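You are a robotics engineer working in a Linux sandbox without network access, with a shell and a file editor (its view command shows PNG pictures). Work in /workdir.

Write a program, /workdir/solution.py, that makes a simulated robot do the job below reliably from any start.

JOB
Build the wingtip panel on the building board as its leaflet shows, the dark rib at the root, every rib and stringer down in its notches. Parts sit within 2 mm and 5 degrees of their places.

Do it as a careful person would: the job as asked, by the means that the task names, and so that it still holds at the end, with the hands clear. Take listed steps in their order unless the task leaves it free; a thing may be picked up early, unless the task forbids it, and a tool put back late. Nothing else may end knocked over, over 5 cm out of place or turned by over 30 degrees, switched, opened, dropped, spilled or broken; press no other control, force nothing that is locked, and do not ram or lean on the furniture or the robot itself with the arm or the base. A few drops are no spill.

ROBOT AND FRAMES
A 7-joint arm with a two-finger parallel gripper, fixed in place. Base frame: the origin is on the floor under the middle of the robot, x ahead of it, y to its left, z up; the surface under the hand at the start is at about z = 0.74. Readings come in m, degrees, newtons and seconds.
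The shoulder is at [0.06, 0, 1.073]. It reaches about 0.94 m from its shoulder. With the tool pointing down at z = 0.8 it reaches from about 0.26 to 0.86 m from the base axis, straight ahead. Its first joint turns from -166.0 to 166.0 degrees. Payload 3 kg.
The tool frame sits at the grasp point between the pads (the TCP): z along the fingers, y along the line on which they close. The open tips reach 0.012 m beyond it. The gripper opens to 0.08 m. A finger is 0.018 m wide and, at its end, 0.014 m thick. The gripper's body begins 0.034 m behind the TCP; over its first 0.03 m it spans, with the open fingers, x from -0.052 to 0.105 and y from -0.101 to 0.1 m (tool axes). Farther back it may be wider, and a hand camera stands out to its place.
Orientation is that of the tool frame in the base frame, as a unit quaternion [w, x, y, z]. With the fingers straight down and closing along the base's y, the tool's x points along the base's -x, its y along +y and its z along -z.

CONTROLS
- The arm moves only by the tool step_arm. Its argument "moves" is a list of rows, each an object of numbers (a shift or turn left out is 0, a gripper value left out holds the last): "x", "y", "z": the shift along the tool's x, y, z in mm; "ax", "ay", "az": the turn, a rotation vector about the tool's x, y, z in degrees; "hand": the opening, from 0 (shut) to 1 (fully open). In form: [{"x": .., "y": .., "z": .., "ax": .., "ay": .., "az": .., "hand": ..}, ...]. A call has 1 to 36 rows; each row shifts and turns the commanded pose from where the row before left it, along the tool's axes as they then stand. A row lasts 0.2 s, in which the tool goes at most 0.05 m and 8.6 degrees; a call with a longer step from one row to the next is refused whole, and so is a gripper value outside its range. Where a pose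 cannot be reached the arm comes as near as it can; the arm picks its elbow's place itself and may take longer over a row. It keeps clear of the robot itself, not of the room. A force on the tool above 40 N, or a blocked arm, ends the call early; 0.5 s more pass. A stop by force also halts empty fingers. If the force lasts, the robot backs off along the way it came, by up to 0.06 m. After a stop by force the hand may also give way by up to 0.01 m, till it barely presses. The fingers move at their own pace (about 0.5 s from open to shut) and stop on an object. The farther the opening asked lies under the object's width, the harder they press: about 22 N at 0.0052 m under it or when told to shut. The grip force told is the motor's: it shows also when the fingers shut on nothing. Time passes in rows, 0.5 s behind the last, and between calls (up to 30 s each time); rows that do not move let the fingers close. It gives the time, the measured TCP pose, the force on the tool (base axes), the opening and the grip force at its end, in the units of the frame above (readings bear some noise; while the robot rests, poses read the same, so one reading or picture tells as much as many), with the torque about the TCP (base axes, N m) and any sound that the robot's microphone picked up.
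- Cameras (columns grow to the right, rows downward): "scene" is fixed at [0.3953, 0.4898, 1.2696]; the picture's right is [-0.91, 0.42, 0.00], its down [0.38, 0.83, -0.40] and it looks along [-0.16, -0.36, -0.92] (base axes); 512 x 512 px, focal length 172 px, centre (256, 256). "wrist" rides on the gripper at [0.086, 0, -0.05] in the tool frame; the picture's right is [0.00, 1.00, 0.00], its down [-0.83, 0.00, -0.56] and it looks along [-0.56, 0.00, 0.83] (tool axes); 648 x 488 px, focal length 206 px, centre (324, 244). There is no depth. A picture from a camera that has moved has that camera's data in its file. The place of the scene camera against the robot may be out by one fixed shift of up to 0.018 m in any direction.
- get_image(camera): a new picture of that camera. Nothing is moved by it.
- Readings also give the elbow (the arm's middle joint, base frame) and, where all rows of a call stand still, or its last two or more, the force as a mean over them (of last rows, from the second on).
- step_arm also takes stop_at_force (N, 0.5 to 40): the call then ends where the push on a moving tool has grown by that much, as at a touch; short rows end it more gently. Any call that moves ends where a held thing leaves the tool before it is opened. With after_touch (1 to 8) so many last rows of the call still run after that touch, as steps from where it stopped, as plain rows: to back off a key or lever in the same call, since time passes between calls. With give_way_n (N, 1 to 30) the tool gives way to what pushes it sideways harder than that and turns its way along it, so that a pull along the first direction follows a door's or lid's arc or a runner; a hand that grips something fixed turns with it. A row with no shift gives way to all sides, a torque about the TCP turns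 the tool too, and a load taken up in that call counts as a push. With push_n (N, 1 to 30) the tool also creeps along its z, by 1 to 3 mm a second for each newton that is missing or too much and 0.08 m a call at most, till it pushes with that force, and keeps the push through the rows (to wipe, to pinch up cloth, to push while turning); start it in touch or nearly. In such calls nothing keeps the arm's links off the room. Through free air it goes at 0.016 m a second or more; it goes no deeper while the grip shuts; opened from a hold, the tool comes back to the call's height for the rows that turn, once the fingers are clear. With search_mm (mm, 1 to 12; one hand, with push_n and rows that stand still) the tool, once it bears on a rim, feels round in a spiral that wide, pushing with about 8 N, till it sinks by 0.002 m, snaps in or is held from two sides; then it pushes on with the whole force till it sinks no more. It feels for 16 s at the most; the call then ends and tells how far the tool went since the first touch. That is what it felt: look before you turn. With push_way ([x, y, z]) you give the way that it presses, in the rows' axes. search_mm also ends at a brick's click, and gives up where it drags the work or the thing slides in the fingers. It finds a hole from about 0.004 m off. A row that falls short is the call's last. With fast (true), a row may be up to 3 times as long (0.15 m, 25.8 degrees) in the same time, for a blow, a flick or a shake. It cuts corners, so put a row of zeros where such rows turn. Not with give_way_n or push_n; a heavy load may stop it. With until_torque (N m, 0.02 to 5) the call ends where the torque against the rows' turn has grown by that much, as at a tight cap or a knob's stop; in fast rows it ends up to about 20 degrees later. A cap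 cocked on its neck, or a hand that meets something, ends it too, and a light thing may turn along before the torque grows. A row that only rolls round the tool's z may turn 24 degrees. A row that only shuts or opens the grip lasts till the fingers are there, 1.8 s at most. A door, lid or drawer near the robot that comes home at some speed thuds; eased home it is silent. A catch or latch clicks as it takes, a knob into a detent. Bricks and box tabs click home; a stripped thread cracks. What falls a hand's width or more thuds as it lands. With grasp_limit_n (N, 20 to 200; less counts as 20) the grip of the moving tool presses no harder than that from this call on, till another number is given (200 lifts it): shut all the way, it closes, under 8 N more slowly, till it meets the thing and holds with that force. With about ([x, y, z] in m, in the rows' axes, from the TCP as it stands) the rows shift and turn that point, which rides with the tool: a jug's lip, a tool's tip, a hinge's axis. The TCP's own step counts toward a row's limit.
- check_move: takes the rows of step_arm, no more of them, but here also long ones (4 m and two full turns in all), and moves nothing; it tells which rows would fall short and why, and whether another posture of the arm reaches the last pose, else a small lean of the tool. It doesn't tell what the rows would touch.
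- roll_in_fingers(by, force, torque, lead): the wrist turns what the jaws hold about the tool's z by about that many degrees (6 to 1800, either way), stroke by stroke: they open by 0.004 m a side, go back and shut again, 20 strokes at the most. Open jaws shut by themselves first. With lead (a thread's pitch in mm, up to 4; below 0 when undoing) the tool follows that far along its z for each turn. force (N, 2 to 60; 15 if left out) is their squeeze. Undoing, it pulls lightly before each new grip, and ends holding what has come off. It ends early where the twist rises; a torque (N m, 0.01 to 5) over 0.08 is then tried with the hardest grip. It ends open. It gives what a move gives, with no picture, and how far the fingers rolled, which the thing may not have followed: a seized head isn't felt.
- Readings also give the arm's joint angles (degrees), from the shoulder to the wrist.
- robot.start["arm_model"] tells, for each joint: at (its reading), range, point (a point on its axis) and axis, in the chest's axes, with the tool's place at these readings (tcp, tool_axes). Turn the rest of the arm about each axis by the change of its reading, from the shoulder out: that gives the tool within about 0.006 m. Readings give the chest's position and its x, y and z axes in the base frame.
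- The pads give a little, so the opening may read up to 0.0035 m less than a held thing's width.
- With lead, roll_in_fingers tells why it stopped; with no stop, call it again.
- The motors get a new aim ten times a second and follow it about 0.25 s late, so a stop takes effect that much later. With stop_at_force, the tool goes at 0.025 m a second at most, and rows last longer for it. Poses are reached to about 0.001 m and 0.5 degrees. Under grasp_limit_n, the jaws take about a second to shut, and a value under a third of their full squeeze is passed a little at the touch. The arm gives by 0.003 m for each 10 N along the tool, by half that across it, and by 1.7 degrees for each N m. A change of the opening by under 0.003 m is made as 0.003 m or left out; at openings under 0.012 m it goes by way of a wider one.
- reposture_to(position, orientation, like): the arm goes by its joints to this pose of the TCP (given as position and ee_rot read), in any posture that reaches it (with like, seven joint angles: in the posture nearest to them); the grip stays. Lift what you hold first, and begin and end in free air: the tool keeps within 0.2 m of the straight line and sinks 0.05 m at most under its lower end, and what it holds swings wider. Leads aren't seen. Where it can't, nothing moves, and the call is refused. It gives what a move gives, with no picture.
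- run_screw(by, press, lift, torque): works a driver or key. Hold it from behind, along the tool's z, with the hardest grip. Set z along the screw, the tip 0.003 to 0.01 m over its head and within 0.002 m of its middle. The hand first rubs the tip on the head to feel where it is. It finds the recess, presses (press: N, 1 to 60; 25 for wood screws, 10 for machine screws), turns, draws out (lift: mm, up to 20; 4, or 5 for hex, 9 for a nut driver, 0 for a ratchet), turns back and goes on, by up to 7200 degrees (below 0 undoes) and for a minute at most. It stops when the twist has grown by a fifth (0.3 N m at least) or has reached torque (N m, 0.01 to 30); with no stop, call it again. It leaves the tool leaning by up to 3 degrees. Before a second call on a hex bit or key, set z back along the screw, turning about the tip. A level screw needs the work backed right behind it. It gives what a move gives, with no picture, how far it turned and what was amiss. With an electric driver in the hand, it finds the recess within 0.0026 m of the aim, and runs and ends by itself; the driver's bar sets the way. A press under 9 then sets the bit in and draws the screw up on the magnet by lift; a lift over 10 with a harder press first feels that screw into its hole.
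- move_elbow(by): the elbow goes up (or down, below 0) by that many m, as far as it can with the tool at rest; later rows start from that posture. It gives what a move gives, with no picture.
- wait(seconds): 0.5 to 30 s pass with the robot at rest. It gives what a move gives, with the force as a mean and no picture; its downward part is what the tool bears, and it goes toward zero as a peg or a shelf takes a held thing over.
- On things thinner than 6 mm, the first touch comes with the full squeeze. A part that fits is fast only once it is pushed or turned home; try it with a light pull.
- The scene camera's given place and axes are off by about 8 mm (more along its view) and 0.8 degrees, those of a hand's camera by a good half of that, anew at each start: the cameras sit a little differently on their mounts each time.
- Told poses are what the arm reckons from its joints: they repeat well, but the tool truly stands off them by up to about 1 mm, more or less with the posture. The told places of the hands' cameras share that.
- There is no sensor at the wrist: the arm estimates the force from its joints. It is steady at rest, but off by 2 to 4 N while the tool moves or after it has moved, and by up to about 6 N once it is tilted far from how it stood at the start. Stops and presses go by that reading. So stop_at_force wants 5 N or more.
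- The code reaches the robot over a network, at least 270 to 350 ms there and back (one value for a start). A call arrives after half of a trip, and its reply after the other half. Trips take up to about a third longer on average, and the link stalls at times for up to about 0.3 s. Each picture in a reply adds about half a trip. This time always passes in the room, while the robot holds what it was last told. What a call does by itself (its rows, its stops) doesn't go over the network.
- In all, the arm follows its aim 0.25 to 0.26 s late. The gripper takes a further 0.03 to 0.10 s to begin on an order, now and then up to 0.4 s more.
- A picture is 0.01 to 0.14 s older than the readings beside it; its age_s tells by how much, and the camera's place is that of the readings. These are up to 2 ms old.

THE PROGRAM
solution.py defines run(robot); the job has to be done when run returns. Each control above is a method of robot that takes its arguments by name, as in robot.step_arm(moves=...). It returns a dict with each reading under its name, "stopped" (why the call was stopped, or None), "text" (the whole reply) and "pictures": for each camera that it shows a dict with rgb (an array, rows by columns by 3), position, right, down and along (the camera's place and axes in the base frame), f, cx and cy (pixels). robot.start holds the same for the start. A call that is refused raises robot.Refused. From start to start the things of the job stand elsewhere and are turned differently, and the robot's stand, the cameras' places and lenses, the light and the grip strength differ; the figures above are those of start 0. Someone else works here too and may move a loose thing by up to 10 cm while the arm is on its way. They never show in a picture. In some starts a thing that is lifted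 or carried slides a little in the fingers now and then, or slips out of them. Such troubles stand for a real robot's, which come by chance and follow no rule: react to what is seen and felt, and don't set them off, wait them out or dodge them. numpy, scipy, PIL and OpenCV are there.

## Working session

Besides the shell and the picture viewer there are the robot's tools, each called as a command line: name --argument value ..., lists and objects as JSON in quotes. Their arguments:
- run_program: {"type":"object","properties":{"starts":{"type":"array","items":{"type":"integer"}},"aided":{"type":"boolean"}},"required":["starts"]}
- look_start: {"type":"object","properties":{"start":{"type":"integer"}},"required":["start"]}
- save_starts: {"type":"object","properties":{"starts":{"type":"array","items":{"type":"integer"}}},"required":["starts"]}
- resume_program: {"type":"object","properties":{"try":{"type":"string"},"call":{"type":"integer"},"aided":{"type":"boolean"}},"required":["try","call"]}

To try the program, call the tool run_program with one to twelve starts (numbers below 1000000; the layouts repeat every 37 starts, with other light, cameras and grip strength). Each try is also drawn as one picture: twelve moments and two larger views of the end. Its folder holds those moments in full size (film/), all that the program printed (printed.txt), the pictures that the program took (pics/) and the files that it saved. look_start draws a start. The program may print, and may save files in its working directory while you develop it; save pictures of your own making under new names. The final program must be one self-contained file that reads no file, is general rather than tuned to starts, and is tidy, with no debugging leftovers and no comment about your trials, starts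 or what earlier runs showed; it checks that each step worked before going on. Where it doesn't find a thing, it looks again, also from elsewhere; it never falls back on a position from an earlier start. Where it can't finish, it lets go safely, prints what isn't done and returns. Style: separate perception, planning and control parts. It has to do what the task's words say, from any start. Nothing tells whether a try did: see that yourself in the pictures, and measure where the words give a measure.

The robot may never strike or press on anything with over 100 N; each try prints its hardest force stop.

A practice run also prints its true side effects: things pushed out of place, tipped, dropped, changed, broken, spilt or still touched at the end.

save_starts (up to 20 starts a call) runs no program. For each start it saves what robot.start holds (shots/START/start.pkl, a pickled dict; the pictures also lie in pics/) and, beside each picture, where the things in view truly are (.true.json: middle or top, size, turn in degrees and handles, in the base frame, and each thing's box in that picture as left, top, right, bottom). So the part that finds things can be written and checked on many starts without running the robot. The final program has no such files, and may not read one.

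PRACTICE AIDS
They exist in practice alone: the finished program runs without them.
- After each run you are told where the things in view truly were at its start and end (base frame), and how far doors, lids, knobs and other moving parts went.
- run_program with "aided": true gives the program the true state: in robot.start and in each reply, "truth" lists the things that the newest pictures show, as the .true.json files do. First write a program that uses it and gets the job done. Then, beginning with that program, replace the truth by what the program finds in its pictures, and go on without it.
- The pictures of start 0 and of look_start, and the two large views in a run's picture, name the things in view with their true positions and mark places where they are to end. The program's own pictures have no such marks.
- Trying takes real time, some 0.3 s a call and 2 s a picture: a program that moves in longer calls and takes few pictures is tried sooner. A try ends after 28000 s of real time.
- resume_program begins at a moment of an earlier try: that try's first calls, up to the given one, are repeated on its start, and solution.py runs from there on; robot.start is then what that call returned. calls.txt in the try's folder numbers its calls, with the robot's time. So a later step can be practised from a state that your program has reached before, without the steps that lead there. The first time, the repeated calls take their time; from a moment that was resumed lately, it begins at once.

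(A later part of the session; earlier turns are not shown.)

```bash
cd /workdir && cat dev/c_fit.py
```

```text
# ======================================================================================
# Perception: fitting shapes to the edges in pictures
# ======================================================================================


PIXEL_NOISE = 0.8
DIRECTIONS = np.float32([(np.cos(turn), np.sin(turn)) for turn in np.arange(8) * np.pi / 8])


def woodiness(rgb):
    return rgb[..., 1] - 0.75 * rgb[..., 2]


class View:
    """A picture, with the camera's pose as told and as corrected."""

    def __init__(self, picture):
        self.rgb = cv2.GaussianBlur(picture["rgb"].astype(np.float32), (0, 0), 0.6)
        self.size = np.array(self.rgb.shape[1::-1])
        self.focal = picture["f"]
        self.centre = np.array([picture["cx"], picture["cy"]]) - 0.5
        self.told = frame([picture[k] for k in ("right", "down", "along")], 1000 * np.asarray(picture["position"]))
        self.pose, self.tool, self.gripper = self.told, None, []

    def project(self, points):
        """The pixels and depths of points in the base frame."""
        local = apply(inv(self.pose), points)
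        return self.focal * local[..., :2] / np.maximum(local[..., 2:], 1.0) + self.centre, local[..., 2]

    def colours(self, pixels):
        flat = np.clip(pixels, -9, 9999).reshape(len(pixels), -1, 2).astype(np.float32)
        values = cv2.remap(self.rgb, flat[..., 0], flat[..., 1], cv2.INTER_LINEAR, borderMode=cv2.BORDER_REPLICATE)
        return values.reshape(pixels.shape[:-1] + (3,))

    @cached_property
    def edge_maps(self):
        """How much each pixel looks like an edge, a dark line, and an edge with wood ahead or behind, in each direction."""
        def change(image, dx, dy):
            return cv2.Sobel(image, -1, dx, dy, scale=1 / 8 if dx + dy == 1 else 1 / 4)

        def directed(c, s, xx, xy, yy):
            return c * c * xx + 2 * c * s * xy + s * s * yy

        gx, gy = change(self.rgb, 1, 0), change(self.rgb, 0, 1)
        slopes = [np.einsum("ijk,ijk->ij", a, b) for a, b in ((gx, gx), (gx, gy), (gy, gy))]
        bends = [change(self.rgb.mean(2), *order) for order in ((2, 0), (1, 1), (0, 2))]
        maps = np.zeros((4, len(DIRECTIONS)) + self.rgb.shape[:2], np.int8)
        for k, (c, s) in enumerate(DIRECTIONS):
            edge = np.sqrt(directed(c, s, *slopes).clip(0)) - 0.5 * np.sqrt(directed(-s, c, *slopes).clip(0))
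            line = 2 * (directed(c, s, *bends) - np.abs(directed(-s, c, *bends)))
            wood = c * woodiness(gx) + s * woodiness(gy)
            for layer, strength in enumerate((edge, line, edge - 4 * (-wood).clip(0), edge - 4 * wood.clip(0))):
                worth = 127 * strength.clip(0) / (strength.clip(0) + 12.0)
                maps[layer, k, 1:-1, 1:-1] = np.rint(worth - cv2.blur(worth, (15, 15)))[1:-1, 1:-1]
        return maps.reshape((-1,) + self.rgb.shape[:2])

    def sees(self, points, bodies=(), margin=4):
        """Which points are in the picture and hidden by neither the gripper nor the bodies."""
        pixels, depth = self.project(points)
        seen = (depth > 10) & np.all((pixels > margin) & (pixels < self.size - 1 - margin), 1)
        for body in self.gripper + list(bodies):
            if seen.any():
                back = inv(body.pose)
                seen[seen] = ~body.shape.blocks(apply(back, self.pose[:3, 3]), apply(back, points[seen]))
        return seen


class Outline:
    """The edge samples of some bodies that one view shows, and where the picture has edges near them."""

    CROWDED = 2.6

    def __init__(self, view, bodies, others):
        self.view = view
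        parts = [self._facing(b) for b in bodies]
        points, tangents, lifted, lengths, is_line, is_rim, to_top = (np.concatenate(c) for c in zip(*parts))
        pixels, _ = view.project(points)
        run = (view.project(points + 0.1 * tangents)[0] - pixels) / 0.1
        extent = np.linalg.norm(run, axis=1) * lengths
        keep = np.diff(np.floor(np.cumsum(np.minimum(extent / 2.5, 1.0))), prepend=0) > 0
        keep[keep] = view.sees(lifted[keep], list(bodies) + list(others))
        self.points, self.is_line, self.pixels = points[keep], is_line[keep], pixels[keep]
        self.along = unit(run[keep])
        self.across = self.along[:, ::-1] * [-1, 1]
        self.wood_side = np.sign(np.sum((view.project(self.points + to_top[keep])[0] - self.pixels) * self.across, 1))
        self.wood_side *= to_top[keep].any(1)
        self.weights = self._uncrowded(np.maximum(extent[keep], 2.5), is_rim[keep]) * np.where(is_rim[keep], 1.0, 0.5)

    def _facing(self, body):
        shape, turn = body.shape, body.pose[:3, :3]
        to_eye = unit(apply(inv(body.pose), self.view.pose[:3, 3]) - shape.points)
        first, second = (np.sum(n * to_eye, 1) > 0 for n in shape.normals)
        keep = (first != second) | (first & shape.is_sharp)
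        lifted = shape.points + 0.05 * (shape.normals[0] + shape.normals[1]) + 0.2 * to_eye
        lit = [(seen & (normals @ turn[2] > 0.6) & body.is_pale)[:, None] for seen, normals in zip((first, second), shape.normals)]
        to_top = (shape.inward[0] * lit[0] + shape.inward[1] * lit[1]) * (lit[0] != lit[1])
        return (apply(body.pose, shape.points[keep]), shape.tangents[keep] @ turn.T, apply(body.pose, lifted[keep]),
                shape.lengths[keep], shape.is_line[keep], ((first != second) | shape.is_line)[keep], to_top[keep] @ turn.T)

    def _uncrowded(self, extent, is_rim):
        """Weights that fall where another edge runs so close by that the two blur into one."""
        weights = np.ones(len(self.pixels))
        pairs = cKDTree(self.pixels).query_pairs(7.0, output_type="ndarray") if len(weights) else np.zeros((0, 2), int)
        i, j = np.vstack([pairs, pairs[:, ::-1]]).T
        offset = self.pixels[j] - self.pixels[i]
        gap = np.abs(np.sum(offset * self.across[i], 1))
        beside = np.abs(np.sum(offset * self.along[i], 1)) < 0.6 * extent[j] + 0.5
        close = beside & (gap > 0.3) & (gap < self.CROWDED) & (np.abs(np.sum(self.along[i] * self.along[j], 1)) > 0.9)
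        np.minimum.at(weights, i[close], np.where(is_rim[i[close]], 0.25, 0.05))
        return weights

    def __len__(self):
        return len(self.points)

    def _scan(self, reach):
        """Offsets across the samples, half a pixel apart, and how strong an edge or printed line is at each."""
        steps = np.arange(-reach - 2, reach + 2.25, 0.5)
        line = self.pixels[:, None] + steps[:, None] * self.across[:, None]
        profile = sum(self.view.colours(line + k * self.along[:, None]) for k in (-1, 0, 1)) / 3
        change = profile[:, 5:-3] - profile[:, 3:-5]
        edge = (np.linalg.norm(change, axis=2) - 4 * (-self.wood_side[:, None] * woodiness(change)).clip(0)).clip(0)
        grey = profile.sum(2) / np.sqrt(3)
        dip = np.minimum(grey[:, 8:], grey[:, :-8]) - grey[:, 4:-4]
        bend = (grey[:, 7:-1] + grey[:, 1:-7]) / 2 - grey[:, 4:-4]
        return steps[4:-4], np.where(self.is_line[:, None], np.minimum(bend, 2.5 * dip).clip(0, None), edge)

    def nearest(self, spread):
        """Each sample's offset to its likeliest edge, in pixels, and how far to trust that."""
        steps, strength = self._scan(int(2 * spread + 1))
        left, middle, right = strength[:, :-2], strength[:, 1:-1], strength[:, 2:]
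        score = np.sqrt(middle) * np.exp(-0.5 * (steps[1:-1] / spread) ** 2)
        score *= (middle >= left) & (middle > right) & (middle > 3.0)
        rows, best = np.arange(len(self)), score.argmax(1)
        left, middle, right = left[rows, best], middle[rows, best], right[rows, best]
        offset = steps[1:-1][best] + 0.25 * (right - left) / np.maximum(2 * middle - left - right, 1e-6)
        found = score[rows, best] > 0
        return np.where(found, offset, 0.0), found * middle ** 2 / (middle ** 2 + 7.0 ** 2)

    def rates(self, T):
        """How far each sample moves across its edge for a step of the bodies in the frame T."""
        local = apply(inv(self.view.pose), self.points)
        slope = np.column_stack([self.across, -np.sum(self.across * local[:, :2], 1) / local[:, 2]])
        slope = (self.view.focal / local[:, 2:] * slope) @ self.view.pose[:3, :3].T @ T[:3, :3]
        return np.hstack([slope, np.radians(np.cross(apply(inv(T), self.points), slope))])

    def merits(self, T, steps):
        """How well the samples would lie on edges after each step of the bodies in the frame T."""
        view, own = self.view, apply(inv(T), self.points)
        motions = np.concatenate([np.tile(np.eye(3), (len(self), 1, 1)), np.radians(np.cross(np.eye(3), own[:, None]))], 1)
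        to_camera = inv(view.pose) @ T
        motions = (motions @ to_camera[:3, :3].T).astype(np.float32)
        x, y, z = (place[:, None] + motion @ steps.T.astype(np.float32)
                   for place, motion in zip(apply(to_camera, own).T.astype(np.float32), np.moveaxis(motions, 2, 0)))
        column, row = (np.clip(view.focal * a / z + float(middle + 0.5), 0, int(size) - 1).astype(np.int32)
                       for a, middle, size in zip((x, y), view.centre, view.size))
        direction = np.abs(self.across @ DIRECTIONS.T).argmax(1)
        side = self.wood_side * np.sum(self.across * DIRECTIONS[direction], 1)
        layer = direction + len(DIRECTIONS) * np.select([self.is_line, side > 0, side < 0], [1, 2, 3])
        return self.weights @ view.edge_maps[layer[:, None], row, column]


@dataclass
class Fit:
    pose: np.ndarray
    support: float = 0.0
    lengthwise: float = 0.0
    samples: float = 0.0

    @property
    def quality(self):
        return (self.support + self.lengthwise) / 2


def slide(outlines, T, axes, spans):
    """The step along the given axes, within their spans, that lays the samples best on edges."""
    speeds = np.percentile(np.abs(np.vstack([o.rates(T)[:, axes] for o in outlines])), 99, axis=0)
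    counts = np.clip(spans * speeds / (0.45 * len(axes)), 1, 40).astype(int)
    grids = [np.linspace(-span, span, 2 * count + 1) for span, count in zip(spans, counts)]
    steps = np.zeros((np.prod([len(g) for g in grids]), 6))
    steps[:, axes] = list(itertools.product(*grids))
    score = np.concatenate([sum(o.merits(T, batch) for o in outlines) for batch in np.array_split(steps, len(steps) // 600 + 1)])
    return steps[np.argmax(score - 0.01 * np.ptp(score) * np.sum((steps[:, axes] / spans) ** 2, 1))]


def fit(views, bodies, leeway, others=(), search=(), expected=None, rounds=(3.0, 1.5, 1.0)):
    """Moves the bodies as one until their edges lie on the pictures' edges; gives the first body's pose.

    leeway: how far that pose may be off the expected one, for each axis of a step.
    search: pairs of axes and spans to be tried exhaustively first, one after another.
    """
    T = bodies[0].pose
    expected = T if expected is None else expected
    stiffness = np.diag(1.0 / np.square(leeway))

    def outlines_at(T):
        placed = [b.moved(T @ inv(bodies[0].pose)) for b in bodies]
        return [o for o in (Outline(v, placed, others) for v in views) if len(o) > 3]

    for axes, spans in search:
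        outlines = outlines_at(T)
        if outlines:
            T = T @ from_step(slide(outlines, T, list(axes), np.array(spans, float)))
    result = Fit(T)
    for spread in rounds:
        outlines = outlines_at(T)
        if not outlines:
            return Fit(T)
        rates = np.vstack([o.rates(T) for o in outlines])
        weights = np.concatenate([o.weights for o in outlines])
        offsets, trust = np.hstack([o.nearest(spread) for o in outlines])
        astray, step = to_step(inv(expected) @ T), np.zeros(6)
        for scale in spread * np.array([1.0, 0.6, 0.4, 0.4]):
            w = weights * trust / (1 + ((offsets - rates @ step) / scale) ** 2) ** 2 / PIXEL_NOISE ** 2
            information = rates.T @ (rates * w[:, None])
            step = np.linalg.solve(information + stiffness, rates.T @ (w * offsets) - stiffness @ astray)
        T = T @ from_step(step)
        met = weights * (trust > 0.25) * np.exp(-0.5 * ((offsets - rates @ step) / 0.7) ** 2)
        crosswise = np.abs(rates[:, 0]) > 0.3 * np.linalg.norm(rates[:, :3], axis=1)
        result = Fit(T, met.sum() / weights.sum(), met[crosswise].sum() / (weights[crosswise].sum() + 1.0), weights.sum())
    return result


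def calibrate(views, expected):
    """The hand camera's true place on its mount, the board's pose, and the misfit, from views of the board."""
    def misfit(x):
        correction, board = from_step(x[:6]), expected @ from_step(x[6:])
        apart = [to_step(inv(board) @ told @ correction @ T) / (0.3, 0.3, 0.4, 0.15, 0.15, 0.06) for told, T in sights]
        return np.concatenate(apart + [x / (5, 5, 5, 0.7, 0.7, 0.7, 50, 50, 0.5, 0.05, 0.05, 20)])

    x = np.zeros(12)
    for heights, reach in (((-9, -3, 3, 9), 25), ((0,), 6)):
        board, search = expected @ from_step(x[6:]), [((0, 1), (reach, reach)), ((1, 5), (4, 2))]
        fits = [max((fit([view], [Body(BOARD, shifted(board, z=z))], (20, 20, 10, 1, 1, 2), (), search)
                     for z in heights), key=lambda f: f.support) for view in views]
        best = max(f.support for f in fits)
        sights = [(v.told, inv(v.pose) @ f.pose) for v, f in zip(views, fits) if f.support > 0.85 * best]
        x = least_squares(misfit, x, loss="soft_l1", f_scale=2.0).x
        for view in views:
            view.pose = view.told @ from_step(x[:6])
    error = np.sqrt(np.mean(misfit(x) ** 2)) if len(sights) > 2 and best > 0.7 else np.inf
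    return from_step(x[:6]), expected @ from_step(x[6:]), error
```

```bash
cd /workdir && cat dev/d_find.py
```

```text
# ======================================================================================
# Perception: finding things anywhere in a picture
# ======================================================================================


def redness(rgb):
    return rgb[..., 0] - 2 * rgb[..., 1] + rgb[..., 2]


def blueness(rgb):
    return np.clip(6 * (rgb[..., 2] - rgb[..., 0]) / (rgb[..., 2] + rgb[..., 0] + 10) - 0.4, 0, 1)


def whiteness(rgb):
    return rgb.min(-1)


class Overhead:
    """Features of a picture, laid out on a level square as seen from above."""

    def __init__(self, view, features, centre, radius, cell=2.0):
        self.centre, self.cell, self.middle = np.asarray(centre, float), cell, int(radius / cell)
        steps = np.arange(-self.middle, self.middle + 1) * cell
        pixels, depth = view.project(self.centre + np.stack(np.broadcast_arrays(steps, steps[:, None], 0), -1))
        seen = (depth > 10) & np.all((pixels > 0) & (pixels < view.size - 1), -1)
        seen &= np.hypot(steps, steps[:, None]) < radius
        colours = view.colours(pixels)
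        self.layers = [np.where(seen, f(colours), np.nan).astype(np.float32) for f in features]

    def box(self, layer, length, width):
        """The layer's mean over a box around each cell."""
        kernels = [np.clip(size / self.cell / 2 + 0.5 - np.abs(np.arange(-n, n + 1)), 0, 1).astype(np.float32)
                   for size in (length, width) for n in [int(size / self.cell / 2 + 0.499)]]
        return cv2.sepFilter2D(layer, -1, *(k / k.sum() for k in kernels))

    def at(self, layer, x, y):
        """The layer's value that far from each cell."""
        return np.roll(layer, (-round(y / self.cell), -round(x / self.cell)), (0, 1))

    def matches(self, response, turns, count, size):
        """The level poses with the best response, no two of them within a box of that size."""
        found, side = [], 2 * self.middle + 1
        for turn in turns:
            warp = cv2.getRotationMatrix2D((self.middle, self.middle), float(turn), 1.0)
            score = np.nan_to_num(response(self, *(cv2.warpAffine(layer, warp, (side, side), borderValue=np.nan)
                                                   for layer in self.layers)))
            for _ in range(count):
                _, best, _, (i, j) = cv2.minMaxLoc(score)
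                found.append((best, turn, (i - self.middle) * self.cell, (j - self.middle) * self.cell))
                di, dj = (int(s / self.cell / 2) for s in size)
                score[max(j - dj, 0):j + dj + 1, max(i - di, 0):i + di + 1] = 0
        kept = []
        for best, turn, x, y in sorted(found, reverse=True)[:40 * count]:
            T = pose(*self.centre, yaw=turn) @ pose(x, y)
            if best > 0 and all(np.any(np.abs(apply(inv(K), T[:3, 3])[:2]) > np.divide(size, 2)) for _, K in kept):
                kept.append((best, T))
        return kept[:count]


def board_response(top, red, white):
    """Six red brackets with paper between them."""
    red = top.box(red, 16, 14)
    brackets = np.sort([np.nan_to_num(top.at(red, x, y)) for x in (-162, 162) for y, _ in LANES.values()], 0)
    return np.minimum(brackets[1] + brackets[0], top.box(np.nan_to_num(white), 300, 180))


def rack_response(top, blue):
    """A blue plate of the rack's size, barred by ribs, with no blue around it."""
    blue = cv2.morphologyEx(np.nan_to_num(blue), cv2.MORPH_CLOSE, np.ones((int(100 / top.cell) | 1, 3)))
    return 2 * top.box(blue, 162, 200) - top.box(blue, 182, 220) * 1.6


def leaflet_response(top, white):
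    """A white sheet that begins along a straight edge of the leaflet's width."""
    sheet = top.box(white, 20, 12)
    step = np.minimum(top.at(sheet, 0, 9), top.at(sheet, 0, 40) + 40) - top.at(top.box(white, 20, 4), 0, -3)
    return top.box(np.nan_to_num(step).clip(-10, 60), LEAFLET_SIZE[0], 2)


def crest_response(length, width):
    """A bar of that size that stands out from what is on both sides of it."""
    def response(top, wood):
        beside = top.box(wood, 14, 3)
        contrast = top.box(wood, 14, width) - np.maximum(*(top.at(beside, 0, s * (width / 2 + 4)) for s in (-1, 1)))
        unseen = top.box(np.isnan(contrast).astype(np.float32), length, 2)
        return top.box(np.nan_to_num(contrast, nan=8).clip(-4, 30), length, 2) * (unseen < 0.4)
    return response


def find_board(view, centre, radius, others=()):
    top = Overhead(view, (redness, whiteness), (*centre[:2], BOARD_Z + 6), radius, 4.0)
    fits = [fit([view], [Body(BOARD, shifted(T, z=-6) @ pose(yaw=turn))], (15, 15, 8, 1, 1, 3), others,
                [((0, 1), (10, 10)), ((1, 5), (5, 3)), ((0, 2), (5, 8))])
            for score, T in top.matches(board_response, range(0, 360, 3), 2, (300, 200)) if score > 30
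            for turn in (0, 180)]
    return max(fits, key=lambda f: f.support, default=None)


def find_leaflet(views, board):
    """It is sought beside the board, with its face toward the robot."""
    facing = np.degrees(np.arctan2(board.pose[1, 3], board.pose[0, 3])) - 90 + np.arange(-60, 61, 1.5)
    tops = [Overhead(view, (whiteness,), (*board.pose[:2, 3], TABLE_Z), 520, 3.0) for view in views]
    fits = [fit(views, [Body(LEAFLET, T)], (30, 15, 1, 0.3, 0.3, 3), [board], [((0, 1), (40, 15)), ((0, 5), (10, 3))])
            for top in tops for _, T in top.matches(leaflet_response, facing, 3, (420, 60))]
    return max(fits, key=lambda f: f.support, default=None)


def blue_plates(view, centre, radius, count):
    top = Overhead(view, (blueness,), (*centre[:2], TABLE_Z + RACK_FLOOR), radius, 4.0)
    return [level(T, TABLE_Z) for score, T in top.matches(rack_response, range(0, 180, 5), count, (300, 300)) if score > 0.1]


def find_rack(view, centre, others):
    search = [((0, 1), (25, 25)), ((1, 5), (8, 8)), ((0, 5), (8, 3))]
    return max((fit([view], [Body(RACK, T @ pose(yaw=turn))], (20, 20, 2, 0.5, 0.5, 5), others, search)
                for T in blue_plates(view, centre, 260, 2) for turn in (0, 90)), key=lambda f: f.quality, default=None)


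def find_ribs(views, rack, others):
    """The ribs that stand in the rack's slots."""
    ribs = []
    for y in RACK_SLOTS:
        slot = level(rack.pose @ pose(y=y), TABLE_Z + RACK_FLOOR)
        trials = []
        for kind, turn in itertools.product((PLAIN_RIB, DARK_RIB), (0, 180)):
            seen = fit(views, [kind.at(slot @ pose(yaw=turn))], (3, 2, 0.3, 1, 0.2, 1), [rack] + others,
                       [((0, 1), (5, 3))], rounds=(2.0, 1.0))
            rib = Part(RIB, seen.pose, kind, seen.quality)
            red, green, blue = top_colour(views, rib)
            if blue < 0.88 * red and (green < 0.8 * red) == (kind is DARK_RIB):
                trials.append(rib)
        log('   slot', [(t.kind.name, round(t.quality, 2)) for t in trials], (red, green, blue))  #DBG
        ribs += sorted(trials, key=lambda rib: rib.quality)[-1:]
    return [rib for rib in ribs if rib.quality > 0.45]


def crests(view, kind, centre, radius, known):
    """The poses of bars that look like the top of such a part and belong to nothing known, the likeliest first."""
    def is_known(bar):
        line = apply(bar, np.outer(np.linspace(-0.5, 0.5, 15), (length, 0, 0)))
        pixels = view.project(line)[0]
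        return np.mean(view.sees(line, leaflets)) < 0.5 or np.median(taken.query(pixels)[0]) < 4

    _, height, length, width = kind.crest
    leaflets = [body for body in known if body.shape is LEAFLET]
    taken = cKDTree(np.vstack([(-99, -99)] + [view.project(apply(b.pose, b.shape.points))[0] for b in known if isinstance(b, Part)]))
    top = Overhead(view, (woodiness,), (*centre[:2], TABLE_Z + REST_HEIGHT / 2 + height), radius)
    bars = top.matches(crest_response(length, width), np.arange(0, 180, 316 / length), 30, (1.6 * length, width + 22))
    return [bar for _, bar in bars if not is_known(bar)]


def poses_under(views, kind, bar):
    """The poses that a part may have whose top the first view shows as this bar."""
    x, height, length, width = kind.crest
    eye, ends = views[0].pose[:3, 3], apply(bar, [(-length / 2, 0, 0), (length / 2, 0, 0)])

    def raised(levels):
        a, b = eye + (ends - eye) * ((TABLE_Z + height + np.array(levels) - eye[2]) / (ends[:, 2] - eye[2]))[:, None]
        along, across = unit(b - a), unit(np.cross((0, 0, 1), b - a))
        return frame([along, across, np.cross(along, across)], (a + b) / 2)

    def contrast(T):
        wood = np.array([woodiness(v.colours(v.project(apply(T, band))[0])) for v in views])
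        return np.clip(wood[:, 1:4].mean(1) - np.maximum(wood[:, 0], wood[:, 4]), -4, 25).mean() - abs(T[2, 0])

    band = np.array([[(a * length, b * (width / 2 + 1.5), 0) for a in np.linspace(-0.45, 0.45, 30)]
                     for b in (-1.5, -0.6, 0, 0.6, 1.5)])
    top = max(map(raised, itertools.product(range(0, 25, 2), repeat=2)), key=contrast)
    return [top @ pose(yaw=turn) @ pose(-x, 0, -height) for turn in ((0,) if kind.symmetric else (0, 180))]


def top_colour(views, part):
    shape = part.shape
    if shape is RIB:
        points = [(x, 0, z) for x, z in ((2, 27.6), (9, 28.4), (15, 29.2), (22, 29.5), (28, 29.8), (35, 28.9))]
    else:
        points = [(x + 28, 0, part.kind.crest[1]) for x in STATIONS[:-1]]
    return np.median(np.vstack([v.colours(v.project(apply(part.pose, points))[0]) for v in views]), 0)


def overlap(a, b):
    """The share of the first body's middle line that runs through the second."""
    line = np.linspace(a.shape.low * (1, 0, 0), a.shape.high * (1, 0, 0), 15) + (0, 0, a.shape.high[2] / 2)
    points = apply(inv(b.pose) @ a.pose, line)
    return np.mean(np.all((points > b.shape.low - (2, 5, 12)) & (points < b.shape.high + (2, 5, 12)), 1))


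def find_strips(views, wanted, centre, radius, known):
    """Loose strips around a point, the likeliest first; wanted tells how many there may be of each kind."""
    trials = []
    for kind, count in wanted.items():
        search = [((1, 2), (4, 4)), ((4, 5), (1.5, 2)), ((0, 1), (25, 2))] + [((1, 3), (5, 12))] * (kind is SLOTTED_SPAR)
        leeway = (30, 8, 3, 5 if kind is SLOTTED_SPAR else 0.5, 2, 3)
        for bar in crests(views[0], kind, centre, radius, known)[:count + 4]:
            seen = max((fit(views, [kind.at(T)], leeway, known, search, rounds=(2.0, 1.0))
                        for T in poses_under(views, kind, bar)), key=lambda f: f.quality)
            part = Part(kind.shape, seen.pose, kind, seen.quality * min(1.0, seen.samples / 100))
            red, _, blue = top_colour(views, part)
            if blue < 0.88 * red and all(v.sees(part.pose[None, :3, 3]) for v in views):
                trials.append(part)
    found = []
    for part in sorted(trials, key=lambda p: 0.2 * (p.shape is STRINGER) - p.quality):
        room = sum(p.kind is part.kind for p in found) < wanted[part.kind]
        if part.quality > 0.5 and room and all(overlap(part, p) < 0.4 for p in found):
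            found.append(part)
    return found


def fit_below(view, part, others):
    """The fit of a part from just over it, before it is taken."""
    fits = [fit([view], [part], (3, 2, 0.5, 0.5, 0.2, 1), others, search)
            for search in ([((1, 5), (3, 1))], [((1, 5), (5, 2)), ((0, 1), (6, 1))])]
    return max(fits, key=lambda f: f.quality)


def fit_held(view, part, others, play):
    """The fit of a part between the fingers.  Seen end on, it tells little of how it sits along the pads, so its x, z and
    pitch keep within the play, unless a wide search shows clearly that it has slid."""
    def seated(T):
        local = inv(view.tool) @ T
        across = np.array([0.0, np.sign(local[1, 1]), 0.0])
        along = unit(local[:3, 0] * (1, 0, 1))
        return view.tool @ frame([along, across, np.cross(along, across)], local[:3, 3] * (1, 0, 1))

    def fitted(T, x, z, pitch, search=()):
        return fit([view], [part.at(T)], (x, 0.6, z, 0.5, pitch, 0.7), others, search, seated(T), (1.5, 1.0))

    kept = fitted(part.pose, *play)
    if kept.support > 0.85 and kept.lengthwise > 0.7:
        return kept
    search = [((0, 2, 4), (5, 6, 5))] if part.shape is RIB else [((2, 4), (8, 7)), ((0,), (20,)), ((0, 2, 4), (2, 2, 1))]
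    slid = max((fitted(fitted(part.pose, 3, 3, 3, s).pose, 3, 3, 3) for s in (search, ())), key=lambda f: f.quality)
    log('  slid?', kept.support, kept.lengthwise, slid.support, slid.lengthwise, to_step(inv(part.pose) @ slid.pose)[::2])  #DBG
    return slid if slid.quality > kept.quality + 0.12 else kept


class HandCamera:
    """Takes views whose place follows from the tool's."""

    def __init__(self, arm):
        self.arm = arm
        self.mount = inv(arm.tool) @ View(arm.reply["pictures"]["wrist"]).told
        self.correction = np.eye(4)

    def look(self):
        view = View(self.arm.picture("wrist"))
        view.tool = view.told @ inv(self.mount)
        view.tool[:3, 3] = self.arm.tool[:3, 3]
        view.told = view.tool @ self.mount
        view.pose = view.told @ self.correction
        view.gripper = gripper_bodies(view.tool, self.arm.opening)
        keep(view, self.arm)  #DBG
        return view


class Panel:
    """The board and what has been set on it, as last seen."""

    def __init__(self, board):
        self.pose = board
        self.seats = building_order()

    def parts(self, but=None):
        return [s.kind.at(self.pose @ s.filled) for s in self.seats if s.filled is not None and s is not but]

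    def bodies(self, but=None):
        return [Body(BOARD, self.pose)] + self.parts(but)

    def bearers(self, seat):
        """The seats of the parts into whose notches this seat's part goes."""
        return {RIB: self.seats[:3], STRINGER: self.seats[3:9]}.get(seat.kind.shape, [])

    def follow(self, view, others=(), reach=0.0):
        """Takes the board's pose from a view; false if the view does not show it about there."""
        def fitted(search):
            return fit([view], self.bodies(), (3, 3, 0.7, 0.15, 0.15, 1), others, search, level(self.pose, BOARD_Z))

        seen = fitted(())
        if reach or seen.support < 0.65:
            seen = max(seen, fitted([((0, 1), (reach + 6, reach + 6)), ((1, 5), (2, 1))]), key=lambda f: f.support)
        log('  follow', seen.support, seen.samples, to_step(inv(self.pose) @ seen.pose))  #DBG
        if seen.support < 0.5 or seen.samples < 60:
            return False
        self.pose = seen.pose
        return True

    def refit(self, seat, views, leeway, others=(), search=()):
        """The fit of a seat's part in views that are placed by this board's pose."""
        return fit(views, [seat.kind.at(self.pose @ seat.filled)], leeway, self.bodies(seat) + list(others), search)
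```

```bash
cd /workdir && cat dev/e_plan.py dev/f_control.py
```

```text
# ======================================================================================
# Planning: reach, clearance, routes, viewpoints and grips
# ======================================================================================

DOWN = pose(pitch=180)
FINGERTIP = 12.7
TRAVEL_HEIGHT = 62.0


def hand(position, heading, pitch=0.0):
    """The tool pointing down with its camera looking toward the heading; pitch leans the fingers that way."""
    return pose(*position, yaw=heading) @ pose(pitch=-pitch) @ DOWN


def straight(start, goal, stride, turn):
    step = to_step(inv(start) @ goal)
    count = int(np.ceil(max(np.linalg.norm(step[:3]) / stride, np.linalg.norm(step[3:]) / turn, 1e-6)))
    return [start @ from_step(step * k / count) for k in range(1, count + 1)]


def nearest_on(path, T):
    """The pose on a path of poses that is nearest to T."""
    steps = [(a, to_step(inv(a) @ b), to_step(inv(a) @ T)) for a, b in zip(path, path[1:])]
    poses = [a @ from_step(step * np.clip(step @ way / (step @ step + 1e-9), 0, 1)) for a, step, way in steps]
    return min(poses, key=lambda P: np.linalg.norm(to_step(inv(P) @ T)))


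def lattice(*spans, pitch=24.0):
    return np.array(list(itertools.product(*(np.linspace(a, b, int((b - a) / pitch) + 2) for a, b in spans))))


class Planner:
    """Knows what the arm reaches and keeps the hand and its load off the leaflet."""

    HAND = np.vstack([lattice((-32, 32), (-101, 101), (-125, -34)), lattice((-52, 105), (-45, 45), (-110, -34)),
                      lattice((-60, 60), (-60, 60), (-290, -125), pitch=45), lattice((-9, 9), (-32, 32), (-34, 13))])

    def __init__(self, start, tool, mount):
        model = start["arm_model"]
        chest = frame(start["chest axes"], 1000 * np.asarray(start["chest position"]))
        self.shoulder, elbow, wrist = apply(chest, 1000 * np.asarray(model["point"]))[[1, 3, 5]]
        self.span = np.linalg.norm(elbow - self.shoulder) + np.linalg.norm(wrist - elbow)
        self.wrist = apply(inv(tool), wrist)
        self.spin_zero = model["at"][6] + np.degrees(np.arctan2(self.wrist[1], self.wrist[0]))
        self.spin_middle, self.spin_reach = np.mean(model["range"][6]), np.ptp(model["range"][6]) / 2
        self.mount = mount
        self.table = TABLE_Z
        self.leaflet = None

    def bearing(self, point):
        return float(np.degrees(np.arctan2(point[1] - self.shoulder[1], point[0] - self.shoulder[0])))

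    def spin(self, T):
        """The last joint's angle at this pose, from the middle of its range."""
        x, y, _ = apply(inv(T), self.shoulder)
        return wrap(self.spin_zero - np.degrees(np.arctan2(y, x)) - self.spin_middle)

    def slack(self, T):
        """How much farther the arm could stretch at this pose."""
        x, y, z = apply(inv(T), self.shoulder)
        return self.span - np.hypot(np.hypot(x, y) - np.hypot(*self.wrist[:2]), z - self.wrist[2])

    def clearance(self, poses, load=None):
        """The least distance of the hand, and of the body that it holds, from the leaflet."""
        if self.leaflet is None:
            return np.inf
        points = self.HAND if load is None else np.vstack([self.HAND, apply(load.pose, load.shape.points[::9])])
        x, y, z = np.vstack([apply(inv(self.leaflet) @ T, points) for T in poses]).T
        front = z * np.sin(np.radians(LEAFLET_LEAN)) - y * np.cos(np.radians(LEAFLET_LEAN))
        return np.max([front, np.abs(x) - LEAFLET_SIZE[0] / 2, y - LEAFLET_SIZE[1], z - LEAFLET_SIZE[2]], 0).min()

    def strain(self, poses, load=None):
        """Grows as the poses come near the leaflet or the arm's limits; from about 1 on they are out of bounds."""
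        shortfalls = [(60 - self.clearance(poses, load)) / 57, (40 - min(map(self.slack, poses))) / 34,
                      (max(abs(self.spin(T)) for T in poses) - self.spin_reach + 50) / 38]
        return float(np.sum(np.clip(shortfalls, 0, None) ** 4))

    def _polar(self, T):
        bearing, heading = self.bearing(T[:3, 3]), yaw_of(T @ DOWN)
        relative = wrap(heading - bearing + self.spin_middle) - self.spin_middle
        lean = to_step(inv(hand(T[:3, 3], heading)) @ T)[3:]
        return np.r_[bearing, np.linalg.norm((T[:3, 3] - self.shoulder)[:2]), T[2, 3], relative, lean]

    def _from_polar(self, q):
        x, y, _ = self.shoulder + apply(pose(yaw=q[0]), (q[1], 0, 0))
        return hand((x, y, q[2]), q[0] + q[3]) @ from_step(np.r_[0, 0, 0, q[4:]])

    def _rows(self, corners):
        poses = []
        for a, b in zip(corners, corners[1:]):
            d = b - a
            way = np.linalg.norm([np.radians(d[0]) * max(a[1], b[1]), d[1], d[2]])
            count = int(np.ceil(max(way / 42.0, (abs(d[0] + d[3]) + np.linalg.norm(d[4:])) / 7.5) - 1e-3))
            poses += [self._from_polar(a + d * k / count) for k in range(1, count + 1)]
        return poses

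    def route(self, start, goal, load=None):
        """A way up, across and down to the goal that swings inward where the leaflet is in the way."""
        a, b = self._polar(start), self._polar(goal)
        points = [(0, 0, FINGERTIP)] if load is None else apply(load.pose, load.shape.corners)
        hang = max(T[2, 3] - apply(T, points)[:, 2].min() for T in (start, goal))
        over_a, over_b = a.copy(), b.copy()
        over_a[2], over_b[2] = (max(q[2], self.table + TRAVEL_HEIGHT + hang) for q in (a, b))
        routes = [self._rows([a, over_a, over_b, b])]
        for inward in (40, 90, 150, 220):
            in_a, in_b = over_a.copy(), over_b.copy()
            in_a[1] = in_b[1] = max(min(a[1], b[1]) - inward, 290)
            routes.append(self._rows([a, over_a, in_a, in_b, over_b, b]))
        wanted = min(30.0, self.clearance([start, goal], load) - 1.0)
        return max(routes, key=lambda poses: min(wanted, self.clearance(poses + [goal], load))) or [goal]

    def viewpoint(self, target, height, heading, ahead, pitch=0.0):
        """The tool's pose with its camera that high over the target and that many degrees short of it."""
        T = hand((0, 0, 0), heading, pitch)
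        eye = apply(pose(*target, yaw=heading), (-height * np.tan(np.radians(ahead)), 0, height))
        return shifted(T, *(eye - (T @ self.mount)[:3, 3]))

    def easiest(self, poses):
        """The first of the poses that strains little, else the one that strains least."""
        return min(poses, key=lambda T: max(self.strain([T]), 0.2))

    def finger_room(self, tool, opening, bodies):
        """The least sideways gap between the fingers, on their way down, and the bodies."""
        x, y, z = np.vstack([apply(inv(tool) @ b.pose, b.shape.points) for b in bodies]).T
        thickness = 14 + np.clip(-4 - z, 0, 16) * 0.75
        outside = np.max([np.abs(x) - 9, np.abs(y) - opening / 2 - thickness, opening / 2 - np.abs(y),
                          z - FINGERTIP + 1.0], 0)
        return outside.min()

    def grip(self, part, goal, others, refused=()):
        """The tool's pose to take the part so that it can be set down at the goal, and the roll there."""
        kind, best = part.kind, (np.inf, None, None)
        turns = (0, 180) if kind.symmetric else (0,)
        for shift, flip, pitch, turn in itertools.product(kind.grip_shifts, (0, 180), (0, -7, -14), turns):
            x = kind.grip[0] + (shift if flip else -shift)
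            held = hand((x, 0, kind.grip[1] + 9 * np.sin(np.radians(-pitch))), flip, pitch)
            load = Body(kind.shape, inv(held))
            cost = abs(shift - kind.grip_shifts[0]) / 150 + abs(pitch) / 25 + 0.03 * (flip == 0)
            if cost > best[0]:
                continue
            picks = [(self.strain([T]) + abs(roll) / 25, T) for roll in (0, -4, 4, -8, 8)
                     for T in [part.pose @ held @ pose(roll=roll)]]
            pick_cost, pick = min(picks, key=lambda c: c[0])
            places = [(self.strain([goal @ pose(yaw=turn) @ pose(roll=roll) @ held], load) + (roll / 7) ** 2, roll)
                      for roll in kind.rolls]
            place_cost, roll = min(places)
            cost += pick_cost + place_cost + (max(0.0, 3 - self.finger_room(pick, kind.opening, others)) / 2) ** 2
            cost += sum(np.linalg.norm(to_step(inv(pick) @ T)) < 15 for T in refused)
            if cost < best[0]:
                best = (cost, pick, pose(yaw=turn) @ pose(roll=roll))
        return best



def target(seat, seats):
    """Where the part goes in the board's frame, so that it meets the notches of the parts as they stand."""
    x, y = seat.place[:2, 3]
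    if seat.kind.shape is RIB:
        tail, nose, middle = (apply(s.filled, (x, dy, z)) for s, (dy, z) in zip(seats, ((7, 10), (-4.5, 18), (0, 17))))
        slope = (nose[0] - tail[0]) / (nose[1] - tail[1])
        on_chord = tail[0] + slope * (middle[1] - tail[1])
        return pose((on_chord + middle[0]) / 2, middle[1], yaw=90 - np.degrees(slope)) @ pose(-LANES["spar"][0])
    if seat.kind.shape is STRINGER:
        notches = np.array([apply(s.filled, (y, 0, seat.place[2, 3])) for s in seats if s.kind.shape is RIB])
        slope, middle = np.polyfit(notches[:, 0], notches[:, 1], 1)
        return pose(0, middle, seat.place[2, 3], yaw=np.degrees(slope))
    return seat.place


def misplacement(shape, actual, wanted):
    """How far the part's foot is off at its worse end: along, across and in height."""
    ends = np.array([shape.low * (1, 0, 0), shape.high * (1, 0, 0)])
    return np.abs(apply(inv(wanted) @ actual, ends) - ends).max(0)
# ======================================================================================
# Control
# ======================================================================================


class Setback(Exception):
    """A step did not work and is tried again from a fresh look."""


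class Slip(Setback):
    """The held part is gone."""


class BoardMoved(Setback):
    def __init__(self):
        super().__init__("the board is no longer where it was seen")


class Arm:
    """Moves the tool through poses in the base frame and keeps the latest readings."""

    FULL_OPENING = 80.0
    ROWS_PER_CALL = 36

    def __init__(self, robot):
        self.robot = robot
        self._note(robot.start)
        axes = np.asarray(robot.start["arm_model"]["tool_axes"]) @ np.asarray(robot.start["chest axes"])
        self.command = self.tool = frame(list(axes), self.tool[:3, 3])

    def _note(self, reply):
        w, x, y, z = reply["ee_rot"]
        self.tool = np.eye(4)
        self.tool[:3, :3] = Rotation.from_quat([x, y, z, w]).as_matrix()
        self.tool[:3, 3] = 1000 * np.asarray(reply["position"])
        self.opening = 1000 * reply["grip_width"]
        self.force = np.asarray(reply["contact_force"], float)
        self.torque = np.asarray(reply["ft_torque"], float)
        self.joints = np.asarray(reply["joint angles"], float)
        self.reply = reply

    def run(self, poses, opening=None, **options):
        """Goes through the poses, one a row; gives the reason if the robot stopped early."""
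        for first in range(0, len(poses), self.ROWS_PER_CALL):
            path = [self.command] + poses[first:first + self.ROWS_PER_CALL]
            rows = [dict(zip(("x", "y", "z", "ax", "ay", "az"), map(float, to_step(inv(a) @ b))))
                    for a, b in zip(path, path[1:])]
            self.command = path[-1]
            if opening is not None:
                rows[0]["hand"] = float(np.clip(opening / self.FULL_OPENING, 0, 1))
            self._note(self.robot.step_arm(moves=rows, **options))
            if self.reply["stopped"]:
                self.command = nearest_on(path, self.tool)
                return self.reply["stopped"]
        return None

    def line(self, goal, stride=40.0, turn=7.0, rest=1, **options):
        """Goes straight to the goal with at most that stride and turn in a row."""
        return self.run(straight(self.command, goal, stride, turn) + [goal] * rest, **options)

    def set_opening(self, opening, **options):
        return self.run([self.command], opening, **options)

    def wait(self, seconds=0.5):
        self._note(self.robot.wait(seconds=seconds))

    def picture(self, camera):
        return self.robot.get_image(camera=camera)["pictures"][camera]


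class Hand(Arm):
    """The arm with its camera, its planner and the part that it holds, posed in the tool's frame."""

    def __init__(self, robot):
        super().__init__(robot)
        self.camera = HandCamera(self)
        self.planner = Planner(robot.start, self.tool, self.camera.mount)
        self.held = None

    def load(self):
        return [self.held.moved(self.tool)] if self.held else []

    def run(self, poses, opening=None, **options):
        """As Arm.run, but a lost part, or a stop where no touch was sought, is a setback."""
        stopped = super().run(poses, opening, **options)
        if self.held and not self.closes_on(self.held.kind):
            name, self.held = self.held.kind.name, None
            raise Slip(f"the {name} has slipped out of the fingers")
        if stopped and "stop_at_force" not in options:
            raise Setback(f"the arm was stopped: {stopped}")
        return stopped

    def closes_on(self, kind):
        return abs(self.opening - kind.width + 1) < 2.2

    def travel(self, goal, opening=None):
        """Goes to the goal by the planner's route; tells whether it got there."""
        poses = self.planner.route(self.command, goal, self.held)
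        for _ in range(3):
            self.run(poses + [goal], opening)
            astray = to_step(inv(self.command) @ self.tool)
            if np.linalg.norm(astray) < 2.5:
                self.command = self.command @ from_step(0.4 * astray)
                return True
            log('ASTRAY', astray, self.joints, self.reply['text'][:300])  #DBG
            self.command = self.tool
            poses = straight(self.tool, goal, 40.0, 7.0)
        return False

    def touch(self, goal, stride, force):
        """Goes gently toward the goal; tells whether it met something on the way."""
        return bool(self.line(goal, stride, stop_at_force=force))

    def grasp(self, part):
        """Shuts the fingers on the part; where they find it too thick or too thin, they open and rise again."""
        self.set_opening(0)
        log('  shut', self.opening, self.force)  #DBG
        if self.closes_on(part.kind):
            self.held = part.moved(inv(self.tool))
            self.held.pose[1, 3] = 0.0
            return True
        self.set_opening(max(part.kind.opening, self.opening + 6))
        self.line(shifted(self.command, z=40), stride=10, rest=0)
        return False

    def release(self, opening):
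        self.held = None
        self.set_opening(opening)
```

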